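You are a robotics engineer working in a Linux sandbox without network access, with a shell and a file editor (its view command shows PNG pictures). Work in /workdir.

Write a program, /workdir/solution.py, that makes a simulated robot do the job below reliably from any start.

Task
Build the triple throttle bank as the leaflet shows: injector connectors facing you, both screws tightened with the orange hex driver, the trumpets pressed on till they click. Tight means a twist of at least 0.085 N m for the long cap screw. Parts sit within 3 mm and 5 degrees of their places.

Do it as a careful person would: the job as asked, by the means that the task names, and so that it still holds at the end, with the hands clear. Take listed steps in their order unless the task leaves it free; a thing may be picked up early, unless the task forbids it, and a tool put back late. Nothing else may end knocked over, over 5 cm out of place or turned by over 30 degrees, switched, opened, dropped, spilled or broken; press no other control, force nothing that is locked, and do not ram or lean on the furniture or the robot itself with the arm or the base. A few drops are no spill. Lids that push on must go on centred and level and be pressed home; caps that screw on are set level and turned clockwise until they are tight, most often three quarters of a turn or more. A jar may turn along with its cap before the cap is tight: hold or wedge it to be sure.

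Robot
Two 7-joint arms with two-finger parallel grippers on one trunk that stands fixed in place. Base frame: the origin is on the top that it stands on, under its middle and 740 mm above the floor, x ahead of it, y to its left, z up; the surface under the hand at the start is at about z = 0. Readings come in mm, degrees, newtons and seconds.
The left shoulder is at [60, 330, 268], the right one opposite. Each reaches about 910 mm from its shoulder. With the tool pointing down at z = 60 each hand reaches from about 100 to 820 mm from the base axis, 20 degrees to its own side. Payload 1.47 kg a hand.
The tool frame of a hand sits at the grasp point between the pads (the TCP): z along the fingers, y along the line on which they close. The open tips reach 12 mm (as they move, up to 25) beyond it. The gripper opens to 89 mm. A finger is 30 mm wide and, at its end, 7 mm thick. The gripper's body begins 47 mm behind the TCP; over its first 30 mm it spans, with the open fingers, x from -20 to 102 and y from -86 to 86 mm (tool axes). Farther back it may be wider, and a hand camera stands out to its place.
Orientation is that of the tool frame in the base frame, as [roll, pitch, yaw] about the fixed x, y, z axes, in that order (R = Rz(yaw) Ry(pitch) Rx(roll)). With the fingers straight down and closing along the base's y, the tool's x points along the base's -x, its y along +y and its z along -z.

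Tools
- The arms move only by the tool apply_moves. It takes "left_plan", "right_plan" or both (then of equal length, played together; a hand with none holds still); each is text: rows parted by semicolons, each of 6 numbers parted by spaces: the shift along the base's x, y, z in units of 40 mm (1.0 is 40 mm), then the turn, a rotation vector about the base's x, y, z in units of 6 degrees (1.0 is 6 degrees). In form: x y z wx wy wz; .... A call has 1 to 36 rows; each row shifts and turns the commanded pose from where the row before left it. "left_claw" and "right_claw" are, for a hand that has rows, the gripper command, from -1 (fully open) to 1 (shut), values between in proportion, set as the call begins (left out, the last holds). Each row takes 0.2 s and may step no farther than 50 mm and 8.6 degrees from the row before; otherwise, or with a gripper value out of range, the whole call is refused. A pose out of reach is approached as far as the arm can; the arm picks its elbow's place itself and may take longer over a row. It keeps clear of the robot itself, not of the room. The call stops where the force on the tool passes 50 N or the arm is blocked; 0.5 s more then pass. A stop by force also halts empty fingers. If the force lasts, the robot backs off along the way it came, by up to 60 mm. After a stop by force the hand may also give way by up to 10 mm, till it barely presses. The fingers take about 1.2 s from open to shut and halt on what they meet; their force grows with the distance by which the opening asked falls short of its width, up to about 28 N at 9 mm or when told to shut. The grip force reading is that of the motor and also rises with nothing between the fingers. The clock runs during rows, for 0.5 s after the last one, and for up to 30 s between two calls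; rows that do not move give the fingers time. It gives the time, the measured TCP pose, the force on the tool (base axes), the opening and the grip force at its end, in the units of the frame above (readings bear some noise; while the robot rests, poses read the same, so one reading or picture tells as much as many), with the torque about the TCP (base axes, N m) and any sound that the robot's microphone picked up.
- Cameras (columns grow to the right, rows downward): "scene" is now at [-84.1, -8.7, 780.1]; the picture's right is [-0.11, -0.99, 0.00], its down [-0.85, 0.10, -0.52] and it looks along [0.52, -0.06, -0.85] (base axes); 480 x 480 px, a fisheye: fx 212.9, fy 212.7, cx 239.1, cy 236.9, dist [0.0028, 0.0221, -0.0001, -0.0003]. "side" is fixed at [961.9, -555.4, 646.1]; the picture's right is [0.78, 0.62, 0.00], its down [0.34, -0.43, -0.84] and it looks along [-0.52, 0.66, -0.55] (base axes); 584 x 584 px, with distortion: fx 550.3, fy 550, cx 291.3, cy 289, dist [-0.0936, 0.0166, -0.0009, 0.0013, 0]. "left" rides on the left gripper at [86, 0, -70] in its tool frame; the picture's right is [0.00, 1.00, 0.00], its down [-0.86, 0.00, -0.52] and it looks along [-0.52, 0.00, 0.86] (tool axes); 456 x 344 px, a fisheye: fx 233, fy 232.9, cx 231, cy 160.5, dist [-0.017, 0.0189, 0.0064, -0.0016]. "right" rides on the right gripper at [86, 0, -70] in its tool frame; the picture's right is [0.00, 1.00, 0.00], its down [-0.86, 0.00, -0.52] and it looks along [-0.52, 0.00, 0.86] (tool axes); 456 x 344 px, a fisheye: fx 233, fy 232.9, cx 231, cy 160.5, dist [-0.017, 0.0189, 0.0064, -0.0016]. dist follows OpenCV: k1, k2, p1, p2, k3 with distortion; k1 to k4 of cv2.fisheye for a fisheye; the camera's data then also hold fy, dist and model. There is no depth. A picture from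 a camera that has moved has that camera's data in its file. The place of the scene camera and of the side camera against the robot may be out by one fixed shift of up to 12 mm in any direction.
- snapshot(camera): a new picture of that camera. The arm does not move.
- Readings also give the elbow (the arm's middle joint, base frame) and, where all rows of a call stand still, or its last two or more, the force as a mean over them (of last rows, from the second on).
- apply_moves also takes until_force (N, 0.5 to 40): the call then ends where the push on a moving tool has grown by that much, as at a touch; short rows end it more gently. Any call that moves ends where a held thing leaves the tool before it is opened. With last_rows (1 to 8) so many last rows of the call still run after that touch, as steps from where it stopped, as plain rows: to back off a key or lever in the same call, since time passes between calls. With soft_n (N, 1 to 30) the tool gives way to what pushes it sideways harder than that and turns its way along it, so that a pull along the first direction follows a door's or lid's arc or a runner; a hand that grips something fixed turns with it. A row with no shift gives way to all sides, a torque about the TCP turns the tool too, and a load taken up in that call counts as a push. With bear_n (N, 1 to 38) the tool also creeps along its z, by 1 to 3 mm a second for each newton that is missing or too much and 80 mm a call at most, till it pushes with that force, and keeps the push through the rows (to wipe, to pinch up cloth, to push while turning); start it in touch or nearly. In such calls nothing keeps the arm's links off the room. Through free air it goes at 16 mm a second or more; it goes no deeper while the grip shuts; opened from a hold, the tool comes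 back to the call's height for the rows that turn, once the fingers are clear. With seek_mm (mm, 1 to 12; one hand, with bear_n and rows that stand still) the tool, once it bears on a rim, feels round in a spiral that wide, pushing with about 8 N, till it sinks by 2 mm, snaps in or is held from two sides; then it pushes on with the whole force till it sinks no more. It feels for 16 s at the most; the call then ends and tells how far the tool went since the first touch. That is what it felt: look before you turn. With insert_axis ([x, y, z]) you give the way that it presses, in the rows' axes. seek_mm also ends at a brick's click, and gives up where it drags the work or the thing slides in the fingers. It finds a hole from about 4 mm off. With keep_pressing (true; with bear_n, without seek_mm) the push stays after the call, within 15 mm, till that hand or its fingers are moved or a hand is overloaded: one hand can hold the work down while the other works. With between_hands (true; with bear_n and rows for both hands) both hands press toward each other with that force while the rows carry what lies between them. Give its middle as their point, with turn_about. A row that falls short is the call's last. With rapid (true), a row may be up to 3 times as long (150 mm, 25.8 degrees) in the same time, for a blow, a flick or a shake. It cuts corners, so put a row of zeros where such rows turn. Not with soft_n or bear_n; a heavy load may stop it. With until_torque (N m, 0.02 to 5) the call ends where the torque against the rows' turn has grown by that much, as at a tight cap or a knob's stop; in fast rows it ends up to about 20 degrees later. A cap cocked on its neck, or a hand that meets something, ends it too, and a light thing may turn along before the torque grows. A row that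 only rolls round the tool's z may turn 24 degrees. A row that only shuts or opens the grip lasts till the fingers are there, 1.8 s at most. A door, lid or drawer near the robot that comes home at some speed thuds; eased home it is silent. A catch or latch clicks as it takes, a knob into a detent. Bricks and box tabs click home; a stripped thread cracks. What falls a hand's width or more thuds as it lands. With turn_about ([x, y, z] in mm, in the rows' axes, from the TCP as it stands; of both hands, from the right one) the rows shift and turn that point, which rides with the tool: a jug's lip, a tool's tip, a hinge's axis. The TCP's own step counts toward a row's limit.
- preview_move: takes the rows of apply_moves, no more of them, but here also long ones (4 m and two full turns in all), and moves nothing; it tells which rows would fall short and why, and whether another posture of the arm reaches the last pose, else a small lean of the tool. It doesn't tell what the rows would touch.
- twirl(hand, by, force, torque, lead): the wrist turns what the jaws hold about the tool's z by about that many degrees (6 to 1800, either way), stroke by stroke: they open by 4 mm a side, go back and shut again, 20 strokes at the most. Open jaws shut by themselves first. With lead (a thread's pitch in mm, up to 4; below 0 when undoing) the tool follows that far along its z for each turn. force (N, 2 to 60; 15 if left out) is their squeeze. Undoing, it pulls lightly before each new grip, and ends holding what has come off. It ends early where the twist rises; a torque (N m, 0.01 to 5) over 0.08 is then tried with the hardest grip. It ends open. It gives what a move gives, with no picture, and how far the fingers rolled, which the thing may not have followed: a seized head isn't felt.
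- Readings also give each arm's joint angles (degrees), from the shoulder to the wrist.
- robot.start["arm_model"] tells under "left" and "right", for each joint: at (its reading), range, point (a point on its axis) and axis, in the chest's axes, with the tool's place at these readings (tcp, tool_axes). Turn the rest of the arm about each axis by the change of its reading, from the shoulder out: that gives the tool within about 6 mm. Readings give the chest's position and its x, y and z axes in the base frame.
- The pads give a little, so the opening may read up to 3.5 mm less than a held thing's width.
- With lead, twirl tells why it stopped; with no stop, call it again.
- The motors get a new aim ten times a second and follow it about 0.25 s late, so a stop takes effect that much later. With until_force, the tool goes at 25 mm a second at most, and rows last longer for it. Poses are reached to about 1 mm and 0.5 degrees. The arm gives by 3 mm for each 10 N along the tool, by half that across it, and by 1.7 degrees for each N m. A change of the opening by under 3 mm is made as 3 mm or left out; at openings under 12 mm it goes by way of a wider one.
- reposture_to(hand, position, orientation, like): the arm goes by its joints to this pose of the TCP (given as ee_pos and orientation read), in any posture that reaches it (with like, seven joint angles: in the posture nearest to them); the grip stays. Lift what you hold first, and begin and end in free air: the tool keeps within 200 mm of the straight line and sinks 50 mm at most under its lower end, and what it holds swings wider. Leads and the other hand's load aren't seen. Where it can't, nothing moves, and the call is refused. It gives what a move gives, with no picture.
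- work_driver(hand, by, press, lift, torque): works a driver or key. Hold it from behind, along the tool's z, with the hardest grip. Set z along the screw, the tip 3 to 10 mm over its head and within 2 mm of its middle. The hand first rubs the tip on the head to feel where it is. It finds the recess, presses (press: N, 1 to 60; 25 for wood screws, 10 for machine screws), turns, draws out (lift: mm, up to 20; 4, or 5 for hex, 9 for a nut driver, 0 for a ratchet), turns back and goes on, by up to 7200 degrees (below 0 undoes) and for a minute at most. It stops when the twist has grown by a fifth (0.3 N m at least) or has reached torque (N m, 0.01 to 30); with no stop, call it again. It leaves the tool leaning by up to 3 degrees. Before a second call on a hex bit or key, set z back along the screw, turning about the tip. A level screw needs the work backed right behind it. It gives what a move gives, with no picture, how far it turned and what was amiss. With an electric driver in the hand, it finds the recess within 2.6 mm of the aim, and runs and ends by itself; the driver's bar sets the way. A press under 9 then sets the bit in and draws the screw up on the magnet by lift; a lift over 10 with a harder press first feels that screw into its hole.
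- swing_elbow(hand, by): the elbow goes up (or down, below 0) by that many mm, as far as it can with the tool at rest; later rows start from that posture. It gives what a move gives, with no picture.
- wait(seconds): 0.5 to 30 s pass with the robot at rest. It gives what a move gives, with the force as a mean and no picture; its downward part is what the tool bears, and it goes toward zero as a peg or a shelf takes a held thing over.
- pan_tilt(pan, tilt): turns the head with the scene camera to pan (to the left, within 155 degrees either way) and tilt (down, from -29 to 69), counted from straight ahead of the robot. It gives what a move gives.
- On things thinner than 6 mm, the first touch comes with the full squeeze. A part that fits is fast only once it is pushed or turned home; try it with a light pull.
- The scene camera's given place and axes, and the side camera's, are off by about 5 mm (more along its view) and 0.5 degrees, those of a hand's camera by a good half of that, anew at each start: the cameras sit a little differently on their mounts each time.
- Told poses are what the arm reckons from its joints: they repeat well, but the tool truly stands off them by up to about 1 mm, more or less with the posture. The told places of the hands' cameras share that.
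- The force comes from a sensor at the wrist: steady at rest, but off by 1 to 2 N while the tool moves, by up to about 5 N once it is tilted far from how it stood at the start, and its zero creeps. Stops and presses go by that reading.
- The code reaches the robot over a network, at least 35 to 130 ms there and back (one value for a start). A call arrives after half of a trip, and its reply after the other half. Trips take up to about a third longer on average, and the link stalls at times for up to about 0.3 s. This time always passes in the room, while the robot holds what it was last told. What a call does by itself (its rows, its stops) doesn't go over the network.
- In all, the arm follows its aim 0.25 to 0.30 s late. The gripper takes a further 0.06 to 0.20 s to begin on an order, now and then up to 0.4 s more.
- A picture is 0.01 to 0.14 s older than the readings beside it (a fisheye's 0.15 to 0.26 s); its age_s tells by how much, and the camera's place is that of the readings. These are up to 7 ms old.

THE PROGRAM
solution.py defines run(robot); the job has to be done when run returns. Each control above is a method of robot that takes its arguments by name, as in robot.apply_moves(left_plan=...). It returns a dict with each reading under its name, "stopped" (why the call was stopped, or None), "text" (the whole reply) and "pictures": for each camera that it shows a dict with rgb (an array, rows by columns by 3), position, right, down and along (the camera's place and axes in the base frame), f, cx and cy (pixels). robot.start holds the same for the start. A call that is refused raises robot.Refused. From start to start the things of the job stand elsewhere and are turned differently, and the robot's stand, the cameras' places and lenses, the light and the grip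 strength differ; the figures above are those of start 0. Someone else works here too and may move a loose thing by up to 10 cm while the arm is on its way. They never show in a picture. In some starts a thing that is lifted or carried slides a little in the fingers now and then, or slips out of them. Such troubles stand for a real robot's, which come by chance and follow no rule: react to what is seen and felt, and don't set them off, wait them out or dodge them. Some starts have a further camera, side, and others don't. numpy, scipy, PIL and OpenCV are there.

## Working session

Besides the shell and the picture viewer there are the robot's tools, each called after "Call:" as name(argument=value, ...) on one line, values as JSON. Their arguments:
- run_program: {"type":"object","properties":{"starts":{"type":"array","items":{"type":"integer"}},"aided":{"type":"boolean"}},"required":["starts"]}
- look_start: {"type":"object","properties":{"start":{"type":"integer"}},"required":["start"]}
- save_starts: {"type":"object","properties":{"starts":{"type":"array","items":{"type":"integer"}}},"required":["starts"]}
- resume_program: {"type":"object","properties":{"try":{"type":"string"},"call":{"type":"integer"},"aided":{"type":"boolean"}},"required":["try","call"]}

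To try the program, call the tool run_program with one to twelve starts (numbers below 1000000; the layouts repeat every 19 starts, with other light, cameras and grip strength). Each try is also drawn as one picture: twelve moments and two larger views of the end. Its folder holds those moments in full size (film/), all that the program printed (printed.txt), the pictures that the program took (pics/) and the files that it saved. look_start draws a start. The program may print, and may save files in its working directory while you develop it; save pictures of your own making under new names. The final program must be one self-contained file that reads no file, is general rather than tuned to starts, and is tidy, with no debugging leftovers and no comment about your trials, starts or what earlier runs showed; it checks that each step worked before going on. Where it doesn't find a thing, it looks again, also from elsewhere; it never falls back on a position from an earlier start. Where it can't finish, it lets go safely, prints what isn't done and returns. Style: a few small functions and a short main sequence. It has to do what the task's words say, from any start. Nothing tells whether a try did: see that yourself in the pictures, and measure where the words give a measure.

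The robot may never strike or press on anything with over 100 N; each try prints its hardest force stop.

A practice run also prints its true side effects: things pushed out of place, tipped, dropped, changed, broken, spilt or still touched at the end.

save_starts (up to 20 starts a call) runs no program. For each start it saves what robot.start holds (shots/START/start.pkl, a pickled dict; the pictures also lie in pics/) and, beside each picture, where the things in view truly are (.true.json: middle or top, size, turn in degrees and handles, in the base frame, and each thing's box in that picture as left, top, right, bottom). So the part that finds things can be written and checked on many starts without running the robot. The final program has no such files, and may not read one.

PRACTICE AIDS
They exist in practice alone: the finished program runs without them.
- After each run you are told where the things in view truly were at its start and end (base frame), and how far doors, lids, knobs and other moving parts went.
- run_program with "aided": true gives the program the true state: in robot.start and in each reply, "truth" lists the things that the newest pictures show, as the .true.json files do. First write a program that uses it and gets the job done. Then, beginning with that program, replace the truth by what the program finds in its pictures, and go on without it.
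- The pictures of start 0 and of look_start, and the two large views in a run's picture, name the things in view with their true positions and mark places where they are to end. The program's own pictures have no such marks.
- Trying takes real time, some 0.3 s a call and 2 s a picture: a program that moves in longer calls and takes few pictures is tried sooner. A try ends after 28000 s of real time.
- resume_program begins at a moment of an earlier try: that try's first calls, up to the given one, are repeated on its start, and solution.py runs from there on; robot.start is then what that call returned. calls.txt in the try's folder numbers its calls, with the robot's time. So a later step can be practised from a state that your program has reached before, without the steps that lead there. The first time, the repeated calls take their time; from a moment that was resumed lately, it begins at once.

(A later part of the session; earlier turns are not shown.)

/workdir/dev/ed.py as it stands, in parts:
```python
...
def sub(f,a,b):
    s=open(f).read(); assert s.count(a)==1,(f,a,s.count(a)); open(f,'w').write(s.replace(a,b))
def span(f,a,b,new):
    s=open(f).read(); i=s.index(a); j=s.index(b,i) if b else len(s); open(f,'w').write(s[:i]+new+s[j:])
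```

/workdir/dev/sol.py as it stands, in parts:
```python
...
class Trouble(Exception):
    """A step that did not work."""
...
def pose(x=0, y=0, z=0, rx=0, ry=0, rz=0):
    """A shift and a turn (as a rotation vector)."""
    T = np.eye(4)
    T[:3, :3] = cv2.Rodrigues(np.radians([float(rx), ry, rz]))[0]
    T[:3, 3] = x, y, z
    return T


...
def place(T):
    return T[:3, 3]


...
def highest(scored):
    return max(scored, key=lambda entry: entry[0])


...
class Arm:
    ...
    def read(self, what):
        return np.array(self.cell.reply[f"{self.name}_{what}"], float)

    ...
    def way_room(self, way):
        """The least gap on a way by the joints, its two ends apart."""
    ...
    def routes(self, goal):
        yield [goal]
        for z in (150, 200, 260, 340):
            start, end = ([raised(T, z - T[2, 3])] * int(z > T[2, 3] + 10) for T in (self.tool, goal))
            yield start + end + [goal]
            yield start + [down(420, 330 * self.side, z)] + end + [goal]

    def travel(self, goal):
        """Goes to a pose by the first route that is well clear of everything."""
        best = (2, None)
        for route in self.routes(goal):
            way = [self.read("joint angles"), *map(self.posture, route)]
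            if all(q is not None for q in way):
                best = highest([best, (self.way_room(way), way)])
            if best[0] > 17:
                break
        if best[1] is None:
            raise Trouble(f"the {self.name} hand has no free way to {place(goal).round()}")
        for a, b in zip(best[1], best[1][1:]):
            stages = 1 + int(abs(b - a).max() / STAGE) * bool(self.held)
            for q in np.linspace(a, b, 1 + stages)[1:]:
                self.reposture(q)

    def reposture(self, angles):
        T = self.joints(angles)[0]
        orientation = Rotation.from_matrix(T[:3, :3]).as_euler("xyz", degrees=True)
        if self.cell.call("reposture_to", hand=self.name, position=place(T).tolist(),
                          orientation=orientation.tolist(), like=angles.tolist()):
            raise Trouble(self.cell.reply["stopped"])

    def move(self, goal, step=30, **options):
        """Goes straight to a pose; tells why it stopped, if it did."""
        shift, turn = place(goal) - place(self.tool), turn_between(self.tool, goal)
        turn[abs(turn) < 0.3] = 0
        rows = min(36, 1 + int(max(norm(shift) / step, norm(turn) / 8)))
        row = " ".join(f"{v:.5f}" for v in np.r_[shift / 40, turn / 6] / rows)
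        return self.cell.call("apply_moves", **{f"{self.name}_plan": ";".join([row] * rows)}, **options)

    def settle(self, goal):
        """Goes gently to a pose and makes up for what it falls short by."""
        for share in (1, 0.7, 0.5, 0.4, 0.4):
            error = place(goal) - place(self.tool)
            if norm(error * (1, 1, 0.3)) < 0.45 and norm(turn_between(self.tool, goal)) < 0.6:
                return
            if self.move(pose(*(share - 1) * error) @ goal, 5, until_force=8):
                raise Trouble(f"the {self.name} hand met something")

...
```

```bash
cd /workdir; cat src/c_vision.py src/d_search.py; cat dev/wrapper.py; cat dev/lying.py; cat dev/ed.py
```

```text
# ---------------------------------------------------------------- pictures

class View:
    """A hand camera's picture, white-balanced on the bench top."""

    def __init__(self, picture, arm):
        self.arm, self.tool = arm, arm.tool
        self.focal = np.array([picture["f"], picture["fy"]])
        self.centre = np.array([picture["cx"], picture["cy"]])
        self.bend = np.r_[picture["dist"][::-1], 1]
        self.told = pose(*picture["position"])
        axes = np.array([picture[k] for k in ("right", "down", "along")], float).T
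        self.told[:3, :3] = Rotation.from_matrix(axes).as_matrix()
        rgb = cv2.GaussianBlur(picture["rgb"].astype(np.float32), (0, 0), 0.7)
        r, g, b = np.moveaxis(rgb, 2, 0)
        bench = (b > 1.3 * r) & (g > 1.15 * r) & (b < 1.55 * g) & (g > 25)
        self.rgb = rgb * np.float32(BENCH_RGB / np.median(rgb[bench], 0)) if bench.any() else rgb
        level = np.log(self.rgb + 6)
        self.tint = level[..., ::2] - level[..., 1:2]
        rows, columns = np.indices(r.shape)
        lens = np.hypot(columns - self.centre[0], rows - self.centre[1]) < 1.05 * self.focal[0]
        hand = self.draw([block(*b) for b in finger_boxes(arm.width)], self.tool)
        self.clear = cv2.erode(np.uint8(lens & ~hand & (rows < 0.85 * len(r))), np.ones((5, 5)),
                               borderValue=0) > 0

    @property
    def eye(self):
        return self.told @ self.arm.lens_fix

    def project(self, points):
        p = apply(inv(self.eye), points)
        r = np.hypot(p[..., 0], p[..., 1]) + 1e-9
        angle = np.arctan2(r, p[..., 2])
        scale = angle * np.polyval(self.bend, np.minimum(angle, 1.3) ** 2) / r
        return p[..., :2] * scale[..., None] * self.focal + self.centre

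    def on_level(self, pixel, z):
        """Where the ray through a pixel meets the height z."""
        d = (pixel - self.centre) / self.focal
        angle = r = norm(d) + 1e-9
        for _ in range(6):
            angle = r / np.polyval(self.bend, angle ** 2)
        ray = self.eye[:3, :3] @ np.r_[np.sin(angle) * d / r, np.cos(angle)]
        return place(self.eye) + ray * (z - self.eye[2, 3]) / min(ray[2], -1e-3)

    def mask(self, colour):
        low, high = COLOURS[colour][1:]
        return (cv2.inRange(self.tint, low, high) > 0) & self.clear

    def channel(self, colour):
        return self.rgb @ np.float32(COLOURS[colour][0])

    def draw(self, solids, T):
        canvas = np.zeros(self.rgb.shape[:2], np.uint8)
        for solid in solids:
            corners = np.int32(self.project(apply(T, solid)) * 8)
            cv2.fillConvexPoly(canvas, cv2.convexHull(corners), 1, shift=3)
        return canvas > 0

    def coverage(self, part):
        """The share of a part's outline that shows its colour."""
        drawn = self.draw(part.kind.coloured, part.pose) & self.clear
        return np.count_nonzero(self.mask(part.kind.colour) & drawn) / max(30, np.count_nonzero(drawn))

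    def without(self, parts):
        """The view with those parts masked out."""
        view = copy(self)
        for part in parts:
            view.clear = view.clear & ~self.draw(part.kind.pieces, part.pose)
        return view

    def outline(self, solids, T, front=()):
        """The border of what shows of convex solids behind others, as pairs of points in their frame."""
        edges = []
        for solid, shows in [(s, True) for s in solids] + [(s, False) for s in front]:
            corners = np.float32(self.project(apply(T, solid)))
            order = cv2.convexHull(corners, clockwise=shows, returnPoints=False)[:, 0]
            for i, j in zip(order, np.roll(order, -1)):
                run = np.linspace(solid[i], solid[j], 2 + int(norm(corners[i] - corners[j]) / 3))
                edges += zip(run, run[1:])
        edges, shown = np.array(edges), self.draw(solids, T) & ~self.draw(front, T)
        pixel, outward = self.edge_pixels(apply(T, edges))
        return edges[sample(shown, pixel - 2 * outward) > 0.5 + sample(shown, pixel + 2.5 * outward)]

    def edge_pixels(self, edges):
        """Each edge's middle in the picture and the way to its darker side."""
        along = self.project(edges[:, 1]) - self.project(edges[:, 0])
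        along /= norm(along, axis=1, keepdims=True) + 1e-9
        return self.project(edges.mean(1)), along[:, ::-1] * [-1, 1]


def sample(image, pixels):
    pixels = np.float32(pixels)
    flat = pixels.ndim == 2
    values = cv2.remap(np.float32(image), pixels[None] if flat else pixels, None, cv2.INTER_LINEAR)
    return values[0] if flat else values


def nearest_edges(image, pixel, outward, reach):
    """How far outward the picture falls most steeply, and how steeply."""
    steps = np.arange(-reach - 1, reach + 1.01, 0.5)
    profile = sample(image, pixel[:, None] + steps[:, None] * outward[:, None])
    slope, steps = profile[:, :-2] - profile[:, 2:], steps[2:-2]
    before, here, after = slope[:, :-2], slope[:, 1:-1], slope[:, 2:]
    peaks = np.where((here >= before) & (here > after), np.maximum(here, 0), 0)
    best = np.arange(len(pixel)), (peaks * np.exp(-0.5 * (steps / reach) ** 2)).argmax(1)
    fine = 0.25 * (before - after)[best] / np.minimum((before - 2 * here + after)[best], -1e-6)
    return steps[best[1]] + np.clip(fine, -0.5, 0.5), peaks[best]


def fit(views, edges_of, colour, T, freedom, axes=None, reach=6, lens=0):
    """Moves the pose T till its edges lie on those in the pictures.

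    freedom is the spread allowed in each shift and turn about axes; with lens, the camera's
    mount is fitted too. Returns the pose and the share of edges that were found.
    """
    axes = pose(*place(T)) if axes is None else axes
    spread = np.r_[freedom, np.multiply(lens, [4, 4, 4, 1, 1, 1]), 0.3] + 1e-5
    images, total = [view.channel(colour) for view in views], np.zeros(13)
    for reach in np.round(2 * np.geomspace(reach, 2, 7)) / 2:
        rows = []
        for view, image in zip(views, images):
            edges = apply(T, edges_of(view, T))
            if len(edges) == 0:
                continue
            pixel, outward = view.edge_pixels(edges)
            points = edges.mean(1)
            pull = np.stack([((view.project(points + e) - pixel) * outward).sum(1) * 10
                             for e in 0.1 * np.eye(3)], 1)
            own, camera = (np.c_[pull @ F[:3, :3],
                                 np.radians(np.cross(points - place(F), pull) @ F[:3, :3])]
                           for F in (axes, view.eye))
            offset, strength = nearest_edges(image, pixel, outward, reach)
            table = np.c_[own, -camera, np.ones(len(own)), offset - total[12], strength]
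            rows += list(table[sample(view.clear, pixel) > 0.9])
        if len(rows) < 8:
            return T, 0.0
        rows = np.array(rows)
        J, offset, strength = rows[:, :13], rows[:, 13], rows[:, 14]
        strength = np.clip(strength / max(2, 0.6 * np.percentile(strength, 75)), 0, 1)
        weight = 3 * strength / (1 + (offset / (0.4 * reach)) ** 2) ** 2
        step = np.linalg.solve(J.T @ (J * weight[:, None]) + np.diag(spread ** -2),
                               J.T @ (weight * offset) - total / spread ** 2)
        total += step
        T = axes @ pose(*step[:6]) @ inv(axes) @ T
        if lens:
            views[0].arm.lens_fix = views[0].arm.lens_fix @ pose(*step[6:12])
    return T, np.mean((strength > 0.4) & (abs(offset) < 1.2))


def overlap(a, b):
    return np.count_nonzero(a & b) / max(1, np.count_nonzero(a | b))


def centroid(mask):
    m = cv2.moments(np.uint8(mask), True)
    return np.array([m["m10"], m["m01"]]) / max(1, m["m00"])


def blobs(view, colour):
    """The patches of a colour, with their holes filled."""
    mask = cv2.morphologyEx(np.uint8(view.mask(colour)), cv2.MORPH_CLOSE, np.ones((3, 3)))
    for contour in cv2.findContours(mask, cv2.RETR_EXTERNAL, cv2.CHAIN_APPROX_SIMPLE)[0]:
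        if cv2.contourArea(contour) > 25:
            yield cv2.drawContours(np.zeros_like(mask), [contour], 0, 1, -1) > 0


def recognise(view, kind, blob, floor):
    """The part at rest that best explains a patch; its score tells how well, by area and by edges."""
    def cover(T):
        free = ~view.draw(kind.front, T)
        return overlap(blob & (free | coloured), view.draw(kind.solids, T) & view.clear & free)

    guesses, coloured, middle = [], view.mask(kind.colour), np.vstack(kind.solids).mean(0)
    for T in kind.rests:
        z = apply(T, middle)[2] + floor
        seen = view.on_level(centroid(blob), z)
        T = pose(*(seen - apply(T, middle))) @ T
        drawn = view.draw(kind.solids, T)
        if 0.4 < np.count_nonzero(blob) / max(1, np.count_nonzero(drawn)) < 1.8:
            guesses.append(pose(*(seen - view.on_level(centroid(drawn), z))) @ T)
    fits = [fit([view], kind.edges, kind.colour, T, kind.freedom, T, reach=4)
            for T in sorted(guesses, key=cover)[-6:] if cover(T) > 0.35]
    if not fits:
        return Part(kind, None, 0)
    part = fit_part([view], Part(kind, highest((cover(T) + share, T) for T, share in fits)[1]), reach=3)
    return part._replace(score=0.6 * cover(part.pose) + 0.4 * part.score - 0.07 * (kind is not kind.standing))


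def fit_part(views, part, freedom=None, **options):
    """A part moved onto its edges in the pictures; its score is the share of them found."""
    kind = part.kind
    return Part(kind, *fit(views, kind.sure_edges, kind.colour, part.pose, freedom or kind.freedom, part.pose,
                           **options))


# ---------------------------------------------------------------- finding things on the bench

CELL = 2.0
GRID = np.stack(np.meshgrid(np.arange(100, 700, CELL), np.arange(-660, 660, CELL), indexing="ij"), -1)


def flatten(view, image, z):
    """A picture laid out on the grid at the height z."""
    return sample(image * view.clear, view.project(np.dstack([GRID, np.full(GRID.shape[:2], z)])))


def best_pose(layers, headings):
    """The place and heading at which the spots of all layers score highest."""
    best = (-np.inf, None)
    for a in headings:
        score = sum(np.roll(image, -np.rint(apply(pose(rz=a), [*spot, 0])[:2] / CELL).astype(int), (0, 1))
                    for image, spots in layers for spot in spots)
        at = np.unravel_index(score.argmax(), score.shape)
        best = max(best, (score[at], pose(*GRID[at], rz=a)), key=lambda b: b[0])
    return best


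def ring_response(flat, rings):
    """How strongly the grid shows rings of (radius, weight) round each cell."""
    distance = CELL * np.hypot(*np.mgrid[-14:15, -14:15])
    bands = [(abs(distance - r) < 1.6, weight) for r, weight in rings]
    return cv2.filter2D(flat, -1, sum(weight * band / band.sum() for band, weight in bands))


def fit_body(views, T, freedom=(9, 9, 0, 0, 0, 3), **options):
    return fit(views, lambda view, T: BODY_EDGES, "grey", T, freedom, **options)


def find_body(views):
    """The throttle body, known by the bright rims of its bores, seats and posts."""
    found = []
    for view in views:
        grey, layers = view.channel("grey") * view.mask("grey"), []
        for z, r, spots in ((83.5, 18.6, BORES), (49, 14, SEATS), (66, 9.5, POSTS)):
            response = ring_response(flatten(view, grey, z), ((r, 1), (r - 6, -0.5), (r + 6, -0.5)))
            layers.append((np.minimum(cv2.dilate(response, np.ones((2, 2))), 40), spots))
        score, T = best_pose(layers, range(0, 360, 3))
        found.append((score, *fit_body([view], T, reach=3)))
    score, T, share = max(found, key=lambda f: f[0] * f[2])
    return T if share > 0.45 else None


def find_leaflet(views, bare):
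    """The leaflet, known by its white front edge and the bare bench round it."""
    white = sum(flatten(view, view.mask("grey") & (view.channel("grey") > 110), 0) for view in views)
    inside = np.float32(np.minimum(white, 1) - 2 * bare)
    front, side = np.linspace(-204, 204, 14), np.linspace(-20, 90, 4)
    layers = [(inside, [(91, y) for y in front] + list(product(side, (-205, 205)))),
              (np.float32(bare), [(101, y) for y in front] + list(product(side, (-215, 215))))]
    layers = [(cv2.blur(image, (4, 4)), spots) for image, spots in layers]
    rough = heading(best_pose(layers, range(-60, 61, 4))[1])
    score, T = best_pose(layers, rough + np.arange(-3, 3.1))
    return T if score > 22 else None


def on_bench(view, blob, body):
    """Whether a patch is wholly in view and borders on the bare bench or the front of the body's base."""
    near = (cv2.dilate(np.uint8(blob), np.ones((13, 13))) > 0) & ~blob
    ground = view.mask("bench") | view.draw([block((-24, 47), (-150, 150), [PLATE])], body)
    return view.clear[near].mean() > 0.9 and ground[near].mean() > 0.2


def find_screws(views, spots):
    """The screws among the spots: from every side a head shows a dark recess in a bright ring."""
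    def shade(view, r):
        return sample(view.channel("grey"), view.project(spots[:, None] + circle(r, 0, n=8))).mean(1) + 9

    contrast, screws = np.min([np.log(shade(view, 4) / shade(view, 1.2)) for view in views], 0), []
    while contrast.max() > 0.25:
        head = spots[contrast.argmax()]
        contrast[norm(spots - head, axis=1) < 12] = 0
        screws.append(fit_part(views, Part(SCREW, pose(*head) @ pose(z=-SCREW.height)), (1, 1, 0, 0, 0, 0), reach=3))
    return [screw for screw in screws if screw.score > 0.4]


import sys; sys.path.insert(0,'/workdir/dev')
import sol, spy
def run(robot): spy.guarded(spy.install(robot), sol.run)
"""Practice only: lets parts fall on purpose, to try the recovery."""
import sol, spy, numpy as np
from sol import *
def drop(arm,rng,tilt=None,plate=False):
    held=arm.held; kind=held.kind; T=arm.tool; spy.P('DROP',kind.name,'plate' if plate else '')
    for _ in range(300):
        a=rng.choice([-1,1])*rng.uniform(*(tilt or {RAIL:(45,70),TRUMPET:(50,70),SEAL:(55,70)}.get(kind,(30,55))))
        at=apply(arm.body,(rng.uniform(45,65)+10*(kind.span>40),arm.side*rng.uniform(0,150),0)) if plate else (rng.uniform(380,540),arm.side*rng.uniform(150,420),0)
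        G=down(*at,rng.uniform(-120,120))@(pose(rx=a) if kind is RAIL else pose(ry=a))
        P=apply(G@held.pose,kind.corners); G=pose(*(at-P.mean(0))[:2],rng.uniform(15,45)-P[:,2].min())@G
        low=min(apply(G,block(*b))[:,2].min() for b in hand_boxes(89 if kind is RAIL else kind.grip.width+12))
        G=raised(G,max(0,10-low))
        if arm.hand_room(G)>6 and arm.hand_room(G,kind.grip.width+(60 if kind is RAIL else 12))>6 and all(arm.posture(raised(G,z)) is not None for z in (0,80)): break
    else: raise Trouble('no drop pose')
    arm.travel(raised(G,80)); arm.move(G,10,until_force=8); arm.held=None
    arm.grip(min(89,kind.grip.width+(60 if kind is RAIL else 12))); arm.cell.call('wait',seconds=1); arm.rise(90); arm.grip(kind.grip.squeeze)
    arm.travel(down(max(place(G)[0],400),place(G)[1],190))
    arm.held=held
def tell(cell,kind):
    v=cell.arm.look(); T=cell.robot.log[-1][2].get('truth') or []
    spy.P('STATE',[(t['centre'],t['tilt']) for t in T if t['name'].endswith(kind.name)])
def experiment(robot,kinds,reps=2):
    cell=Cell(robot); cell.survey(); rng=np.random.default_rng(int(abs(robot.start['left_ee_pos'][0])*10))
    others=[]; oldfind=Cell.find
    def find(c,kind):
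        for _ in c.searches(kind):
            found=[(p.score,p) for p in c.parts if p.kind.standing is kind and not any(norm(place(p.pose)-o)<15 and p.kind is kind for o in others)]
            if found: return highest(found)[1]
        raise Trouble(f'no {kind.name} was found')
    Cell.find=find
    for kind in kinds:
        others.clear(); spy.P('KIND',kind.name)
        if not persist(cell,lambda c,_: sol.fetch(c,kind),None,3): continue
        others+=[place(p.pose) for p in cell.parts if p.kind is kind]
        for rep in range(reps):
            try: drop(cell.arm,rng,plate=rep==1)
            except Trouble as e: spy.P('dropfail',e)
            tell(cell,kind); cell.arm.held=None; t0=cell.reply['clock']
            ok=persist(cell,lambda c,_: sol.fetch(c,kind),None,3)
            print(kind.name,rep,'OK' if ok else 'FAILED',round(cell.reply['clock']-t0)); spy.P('RESULT',kind.name,ok)
            if not ok: break
        persist(cell,recover,None,2)
    persist(cell,withdraw,None,2)
def sabotage(kinds,seed=0):
    """In the whole job, lets the first part of each of these kinds fall."""
    left=list(kinds); old=sol.fetch; rng=np.random.default_rng(seed)
    def fetch(cell,kind):
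        arm=old(cell,kind)
        if kind in left: left.remove(kind); drop(arm,rng)
        return arm
    sol.fetch=fetch
A,B,C,D,E,F,G,H=['/workdir/src/'+n+'.py' for n in 'a_geometry b_things c_vision d_search e_arm f_cell g_handling h_steps'.split()]
def sub(f,a,b):
    s=open(f).read(); assert s.count(a)==1,(f,a,s.count(a)); open(f,'w').write(s.replace(a,b))
def span(f,a,b,new):
    s=open(f).read(); i=s.index(a); j=s.index(b,i) if b else len(s); open(f,'w').write(s[:i]+new+s[j:])
```

```bash
cd /workdir; cat dev/spy.py; cat dev/t34.py; cat dev/dry.py; cat dev/tr.sh dev/sm.sh
```

```text
"""Debug tracing by monkeypatching."""
import sol, numpy as np, functools, traceback, pickle
from sol import *
from rec import Rec
np.set_printoptions(precision=1,suppress=True,linewidth=170)
LOG=open('trace.txt','w'); DEPTH=[0]; CELL_=[None]
def P(*a): print('  '*DEPTH[0]+' '.join(str(x) for x in a),file=LOG,flush=True)
def fmt(v):
    if isinstance(v,sol.Part): return f'{v.kind.name}{fmt(v.pose)} s{v.score:.2f}'
    if isinstance(v,np.ndarray) and v.shape==(4,4):
        tilt=np.degrees(np.arccos(min(1,abs(v[2,2]))))
        return f'[{v[0,3]:.1f} {v[1,3]:.1f} {v[2,3]:.1f} h{heading(v):.1f}'+(f' t{tilt:.1f}]' if tilt>0.3 else ']')
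    if isinstance(v,(sol.Arm,sol.Kind)): return v.name
    if isinstance(v,(sol.Cell,sol.View)): return ''
    if isinstance(v,(tuple,list)): return '('+' '.join(fmt(x) for x in v)+')'
    if isinstance(v,float): return f'{v:.2f}'
    return str(v)
def trace(owner,name,nest=True):
    f=getattr(owner,name)
    @functools.wraps(f)
    def g(*a,**k):
        if nest: P('>',name,*[fmt(x) for x in a]); DEPTH[0]+=1
        try: r=f(*a,**k)
        except Trouble as e: P('!',name,e); raise
        finally:
            if nest: DEPTH[0]-=1
        if nest:
            if r is not None: P('<',name,fmt(r))
        else: P('=',name,*[fmt(x) for x in a[:2]],'->',fmt(r))
        return r
    setattr(owner,name,g)
SKIP=('left','right','chest','head','text','truth','pictures','clock','arm_model','stops so far','stopped in')
def install(robot,names=()):
    rec=Rec(robot); old=sol.Cell.call
    def call(s,control,**k):
        CELL_[0]=s
        try: r=old(s,control,**k)
        except Trouble as e: P('REFUSED',control,k,e); raise
        if control=='wait': return r
        h=k.get('hand') or ('left' if 'left_plan' in k else 'right'); a=s.arms[h=='left']; R=s.reply
        extra={x:v for x,v in R.items() if not x.startswith(SKIP) and v is not None}
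        opt={x:v for x,v in k.items() if not x.endswith('plan') and x not in('hand','position','orientation','like')}
        P(f'#{len(rec.log)-1} {R["clock"]:.0f}s',control[:5],h[0],fmt(a.tool),'F',a.read('contact_force'),'w',a.width,opt or '',extra or '')
        return r
    sol.Cell.call=call
    oldlook=sol.Arm.look
    def look(s):
        v=oldlook(s); T=rec.log[-1][2].get('truth') or []
        near=[t for t in T if np.hypot(*(np.array(t['centre'][:2])-place(s.tool)[:2]))<45]
        if s.held:
            k=s.held.kind.standing; C=s.carried.pose@s.held.kind.frame; mid=apply(C,{'injector':(7,0,34),'rail':(11,11.5,16)}.get(k.name,(0,0,k.height/2)))
            c=[t for t in T if t['name'].endswith(k.name)]
            if c:
                t=min(c,key=lambda t:norm(t['centre']-mid))
                P(f'#{len(rec.log)-1} HELD',k.name,'err(tool)',(t['centre']-mid)@s.tool[:3,:3],'tilt',t['tilt'],'dyaw',round(wrap(t['yaw']-90-heading(C))) if not k.round else '','w',s.width)
                return v
        near=[t for t in near if np.hypot(*(np.array(t['centre'][:2])-place(s.tool)[:2]))<30]
        P(f'#{len(rec.log)-1} look',*[f"TRUE {t['name'].split()[-1]} {t['centre']} y{t['yaw']} t{t['tilt']}" for t in near])
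        return v
    sol.Arm.look=look
    for n in ('fit_part','fit_body'): trace(sol,n,False)
    oldfit=sol.fit
    def fit(views,e,colour,T,fr,axes=None,reach=6,lens=0):
        r=oldfit(views,e,colour,T,fr,axes,reach,lens)
        if reach==12 or colour=='black': P('SLIDE',colour,(place(r[0])-place(T))@views[0].tool[:3,:3],f'tilt {turn_between(T,r[0])@views[0].tool[:3,1]:.1f} s{r[1]:.2f}')
        return r
    sol.fit=fit
    sol.print=lambda *a: (P('PRINT',*a),print(*a))
    for n in ('plan_grasp','resting_place','fetch','sight','close_in','take','put_back','check_hold','recover','offer','feel_in','press_seal','press_trumpet','let_go','seen_at','twist','face_connector','make_room','draw_out',*names):
        if hasattr(sol,n): trace(sol,n)
    if hasattr(sol,'STEPS'): sol.STEPS[:]=[(w,p,[getattr(sol,f.__name__,f) for f in fs]) for w,p,fs in sol.STEPS]
    return rec
def guarded(rec,fn):
    try: fn(rec)
    except Exception: P(traceback.format_exc()); print(traceback.format_exc()[-200:])
    finally:
        rec.save()
        c=CELL_[0]
        if c:
            c.robot=None; pickle.dump(c,open('cell.pkl','wb'))
def resumed(robot,run):
    import glob
    c=pickle.load(open(sorted(glob.glob(f'/workdir/runs/{run}*'))[0]+'/cell.pkl','rb'))
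    c.robot=robot; c.reply=robot.start; c.sounds=''
    K={(k.name,k.frame.round(1).tobytes()):k for b in vars(sol).values() if isinstance(b,sol.Kind) for k in [b,*b.fallen]}
    fix=lambda p: p and p._replace(kind=K[p.kind.name,p.kind.frame.round(1).tobytes()])
    c.holder=getattr(c,'holder',None)
    c.parts=[fix(p) for p in c.parts]; c.built=[fix(p) for p in c.built]
    for a in c.arms: a.held=fix(a.held)
    c.update_obstacles(); return c
from off import *
import time, collections
for run in ('047_start4','047_start13'):
    c=cell_at(run); a=next(a for a in c.arms if a.held); kind,hold,_=as_it_rests(a.held); t=time.time()
    spots=block(range(380,621,30),a.side*np.arange(60,550,30),[0]); spots=sorted(spots,key=lambda s:-norm(c.obstacles[:,:2]-s[:2],axis=1).min())
    ok=[(r,s,T) for r,s in enumerate(spots) for yaw in ANY_YAW if a.hand_room(T:=pose(*s,rz=yaw)@inv(hold))>1]
    print(run,len(spots),len(ok),time.time()-t)
    for lo in (12,-70):
        sol.JOINT_RANGES[5]=(lo,140)
        good=[(r,*s[:2].astype(int).tolist(),round(heading(T))) for r,s,T in ok if all(a.posture(raised(T,z)) is not None for z in (0,80))]
        print(lo,len(good),good[:14])
"""Kinematic dry run: no pictures, perfect knowledge; reports planning troubles and least gaps."""
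import sys; sys.path.insert(0,'/workdir/dev')
from reach import *
class Fake:
    class Refused(Exception): pass
    def __init__(s,c): s.c=c; s.r=dict(c.reply,stopped=None); c.robot=s; s.min=dict(link=(99,0),j6=(99,0)); s.tag=''; s.n=0
    def set(s,a,q):
        T=a.joints(q)[0]; s.r=dict(s.r); s.r[a.name+'_joint angles']=q; s.r[a.name+'_ee_pos']=place(T)
        s.r[a.name+'_orientation']=Rotation.from_matrix(T[:3,:3]).as_euler('xyz',degrees=True)
        for k,v in (('link',a.link_room(q)),('j6',abs(q[5]))): s.min[k]=min(s.min[k],(round(v),s.tag))
    def reposture_to(s,hand,like,**k): s.n+=1; s.set(s.c.arms[hand=='left'],np.array(like)); return s.r
    def wait(s,**k): return s.r
    def apply_moves(s,**k):
        a=s.c.arms['left_plan' in k]; s.r=dict(s.r)
        if a.name+'_claw' in k:
            w=44.5*(1-k[a.name+'_claw']); s.r[a.name+'_width']=w if w>0 else s.width; return s.r
        d=np.array([[float(x) for x in r.split()] for r in k[a.name+'_plan'].split(';')]).sum(0)
        G=pose(*(place(a.tool)+40*d[:3]),*6*d[3:]); G[:3,:3]=G[:3,:3]@a.tool[:3,:3]; q=a.read('joint angles')
        for _ in range(40):
            T,p,ax=a.joints(q); e=np.r_[(place(G)-place(T))/5,turn_between(T,G)]
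            if abs(e).max()<0.01: break
            J=np.c_[np.radians(np.cross(ax,place(T)-p))/5,ax].T; st=np.linalg.pinv(J)@e; q=q+st*min(1,4/abs(st).max()); q[3]=min(q[3],175)
        if abs(e).max()>0.3: print('   SHORT',s.tag,e)
        s.set(a,q); return s.r
class V:
    def __init__(s,a): s.tool=a.tool
sol.Arm.look=lambda a: V(a)
sol.fit_part=lambda views,part,*a,**k: part
sol.body_seen=lambda arm,view: arm.body
sol.check_hold=lambda arm: V(arm)
sol.seen_at=lambda arm,kind,home: pose(z=-1)
sol.feel_in=lambda arm,tool,*a: (arm.move(tool))
sol.Arm.push=lambda a,f: setattr(a.cell,'sounds','snap')
sol.Arm.lower=lambda a,*k: a.rise(-14)
sol.drive=lambda a: True; sol.twist=lambda a: 1
sol.face_connector=lambda cell,at: (reach_for(cell,(at[0]+29,at[1],73),26).rise(60))
sol.STEPS[:]=[(w,p,[getattr(sol,f.__name__,f) for f in fs]) for w,p,fs in sol.STEPS[1:]]
_forget=sol.Cell.forget; _take=sol.take
def forget(c,p): c.last=p; _forget(c,p)
sol.Cell.forget=forget
sol.Cell.note=lambda c,v,w=None: (c.parts.append(c.last._replace(score=1)),c.update_obstacles())
def take(arm,part,hold):
    R=arm.cell.robot; R.width=part.kind.grip.width; R.tag=f'{part.kind.name}{place(part.pose)[:2].astype(int)}h{heading(part.pose):.0f}l{slant(part.pose@hold):.0f}'; R.takes.append(R.tag); _take(arm,part,hold)
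sol.take=take
sol.Cell.searches=lambda c,k: iter([None])
def fresh(s):
    c=cell_of(s); R=Fake(c); R.takes=[]; c.reply=R.r
    for a in c.arms: R.set(a,a.posture(down(420,470*a.side,320)))
    c.reply=R.r; return c,R
def jitter(c,rng,by):
    for i,p in enumerate(c.parts):
        if p.kind.sunk: continue
        for _ in range(50):
            T=pose(*rng.uniform(-by,by,2))@p.pose@pose(rz=rng.uniform(-180,180)*(1 if p.kind is not RAIL else 0.1))
            c.update_obstacles(without=p); P=apply(T,p.kind.corners)
            low=c.obstacles[c.obstacles[:,2]<60]
            if min(norm(low[:,:2]-q[:2],axis=1).min() for q in P[::7])>14 and not c.taken(P,10).any() and norm(abs(place(T))[:2]-(60,330))>140 and abs(T[1,3])<580 and T[0,3]<650:
                c.parts[i]=p._replace(pose=T); break
    c.update_obstacles()
def go(c,R,label):
    try:
        for w,places,steps in sol.STEPS:
            for at in places:
                for st in steps: R.tag=st.__name__; st(c,at)
        sol.withdraw(c,None); res='ok'
    except Trouble as e: res=f'!!! {R.tag}: {e}'
    print(label,res,R.min,'takes',len(R.takes),flush=True)
if __name__=='__main__':
    by=float(sys.argv[1])
    for s in map(int,sys.argv[2:]) if sys.argv[2:] else range(19):
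        c,R=fresh(s%19)
        if by: jitter(c,np.random.default_rng(s),by)
        go(c,R,s)
#!/bin/bash
# usage: tr.sh run pattern-from nlines [cols]
d=$(ls -d /workdir/runs/${1}* | head -1); sed -n "/$2/,\$p" $d/trace.txt | head -${3:-80} | sed "s/{'until_force': \([0-9]*\)}/uf\1/; s/{'[a-z]*_claw': \(.\{3,4\}\)[0-9]*}/claw\1/; s/'stopped': .stopped in row \([0-9]*\) ([a-z]* hand): the force on the tool changed by as much.*tool got./TOUCH r\1/; s/'stopped': .stopped in row \([0-9]*\) ([a-z]* hand): the force on the tool passed its limit at \([0-9]*\) N.*measured one./SPIKE \2 r\1/; s/ apply / /; s/^ *//" | cut -c1-${4:-190}
#!/bin/bash
# usage: sm.sh run kind nlines [from]: compact view of a drop experiment
d=$(ls -d /workdir/runs/${1}* | head -1); awk -v k="$2" '/^KIND/{on=($2==k)} on' $d/trace.txt | grep -E "DROP|STATE|RESULT|> take|> draw_out|< plan_grasp|< sight|< resting_place|PRINT|limit|leant" | sed 's/^ *//; s/fallen /f./; s/\.[0-9]\b//g; s/< plan_grasp/pg/; s/< resting_place/rest/; s/> take \(.\)[a-z]* \([^]]*]\).*/take \1 \2/' | sed -n "${4:-1},\$p" | head -${3:-60} | cut -c1-120 | paste -sd'|' | sed 's/|\(DROP\|PRINT\|RESULT\|< sight\)/\n\1/g'
```

```bash
cd /workdir; cp -r src src_048; cd dev; python3 - <<'EOF'
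from ed import *
span(E,'    def travel(self, goal):','    def reposture(','''    def way_to(self, goal):
        """The joint angles along the first route to a pose that is well clear of everything, if any is."""
        best = (2, None)
        for route in self.routes(goal):
            way = [self.read("joint angles"), *map(self.posture, route)]
            if all(q is not None for q in way):
                best = highest([best, (self.way_room(way), way)])
            if best[0] > 17:
                break
        return best[1]

    def travel(self, goal):
        way = self.way_to(goal)
        if way is None:
            raise Trouble(f"the {self.name} hand has no free way to {place(goal).round()}")
        for a, b in zip(way, way[1:]):
            stages = 1 + int(abs(b - a).max() / STAGE) * bool(self.held)
            for q in np.linspace(a, b, 1 + stages)[1:]:
                self.reposture(q)

''')
sub(E,'''            if self.move(pose(*(share - 1) * error) @ goal, 5, until_force=8):
''','''            stopped = self.move(pose(*(share - 1) * error) @ goal, 5, until_force=8)
            if stopped or norm(self.read("contact_force")) > 12:
''')
EOF
grep -n "limit at" ../runs/048*/trace.txt | cut -c1-200; ./sm.sh 048_start6 injector 60; ./sm.sh 048_start13 injector 60
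```

```text
../runs/048_start4/trace.txt:528:    #321 437s apply l [524.5 9.0 46.7 h-63.8 t0.5] F [-1.4 -0.2 -1.1] w 21.6 {'until_force': 8} {'stopped': 'stopped in row 1 (left hand): the force on the tool passed
../runs/048_start6/trace.txt:2069:    #1055 1454s apply r [533.7 -218.8 43.2 h-0.1] F [-0.3 -0.2 -0.4] w 0.0 {'until_force': 12} {'stopped': 'stopped in row 9 (right hand): the force on the tool passe
< sight injector[550 -289 0 h10] s0.36|pg ([0 0 79 h0] True)|take r injector[551 -290 0 h9]
DROP injector |STATE [([546, -466, 34], 0), ([514, -231, 18], 103), ([235, -394, 34], 0)]
< sight f.injector[517 -226 0 h44] s0.46|pg (None False)|> draw_out right f.injector[517 -226 0 h44] s0.46
< sight f.injector[514 -221 0 h63] s0.51|pg (None False)|> draw_out right f.injector[514 -221 0 h63] s0.51
< sight f.injector[544 -209 0 h64] s0.45|pg (None False)|> draw_out right f.injector[544 -209 0 h64] s0.45
< sight f.injector[512 -218 -0 h65] s0.48|pg (None False)|> draw_out right f.injector[512 -218 -0 h65] s0.48
< sight f.injector[545 -208 -0 h67] s0.53|pg (None False)|> draw_out right f.injector[545 -208 -0 h67] s0.53
< sight f.injector[512 -216 0 h68] s0.47|pg (None False)|> draw_out right f.injector[512 -216 0 h68] s0.47
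< sight f.injector[549 -216 0 h68] s0.53|pg (None False)|> draw_out right f.injector[549 -216 0 h68] s0.53
< sight f.injector[515 -217 -0 h64] s0.52|pg (None False)|> draw_out right f.injector[515 -217 -0 h64] s0.52
PRINT Trouble: no injector could be picked up.
< sight f.injector[544 -197 0 h67] s0.49|pg (None False)|> draw_out right f.injector[544 -197 0 h67] s0.49
< sight f.injector[512 -207 -0 h67] s0.50|pg (None False)|> draw_out right f.injector[512 -207 -0 h67] s0.50|#1055 1454s apply r [533 -218 43 h-0] F [-0 -0 -0] w 0 {'until_force': 12} {'stopped': 'stopped in row 9 (right hand): t
< sight f.injector[533 -204 0 h67] s0.46|pg (None False)|> draw_out right f.injector[533 -204 0 h67] s0.46
< sight f.injector[524 -242 -0 h67] s0.51|pg (None False)|> draw_out right f.injector[524 -242 -0 h67] s0.51
< sight f.injector[543 -280 -0 h-25] s0.38|pg ([0 -0 25 h-0] False)
< sight f.injector[537 -268 0 h65] s0.43|pg ([0 -0 25 h0] False)|take r f.injector[538 -269 0 h65]|rest f.injector[550 -300 0 h30] s1.00
< sight f.injector[547 -299 -0 h37] s0.39|pg ([3 0 29 h-0 t38] False)|take r f.injector[550 -297 -0 h31]|rest injector[490 -420 0 h0] s1.00
< sight injector[489 -420 0 h42] s0.56|pg ([0 0 79 h-45] True)|take r injector[489 -420 0 h43]
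RESULT injector True
DROP injector plate|STATE [([546, -466, 34], 0), ([506, -279, 14], 90), ([235, -394, 34], 0)]
< sight f.injector[500 -287 -0 h-125] s0.41
< sight injector[458 -435 0 h-55] s0.53|pg ([0 -0 79 h30] True)|take r injector[458 -435 0 h-57]
DROP injector |STATE [([322, -315, 34], 0), ([321, -273, 9], 90), ([314, -570, 34], 0)]
< sight f.injector[322 -282 0 h-81] s0.44|pg ([0 -0 25 h0] False)|take r f.injector[323 -281 0 h-80]
PRINT Trouble: the right hand met something.
< sight f.injector[323 -281 0 h-81] s0.48|pg (None False)|> draw_out right f.injector[323 -281 0 h-81] s0.48
< sight f.injector[323 -243 0 h-80] s0.41|pg (None False)|> draw_out right f.injector[323 -243 0 h-80] s0.41
< sight f.injector[323 -282 0 h-81] s0.49|pg ([0 -0 25 h-0] False)|take r f.injector[323 -282 0 h-81]
PRINT Trouble: the right hand met something.
< sight f.injector[323 -282 0 h-80] s0.44|pg ([-0 -0 25 h180] False)|take r f.injector[323 -280 0 h-81]
PRINT Trouble: the right hand met something.
RESULT injector False
```

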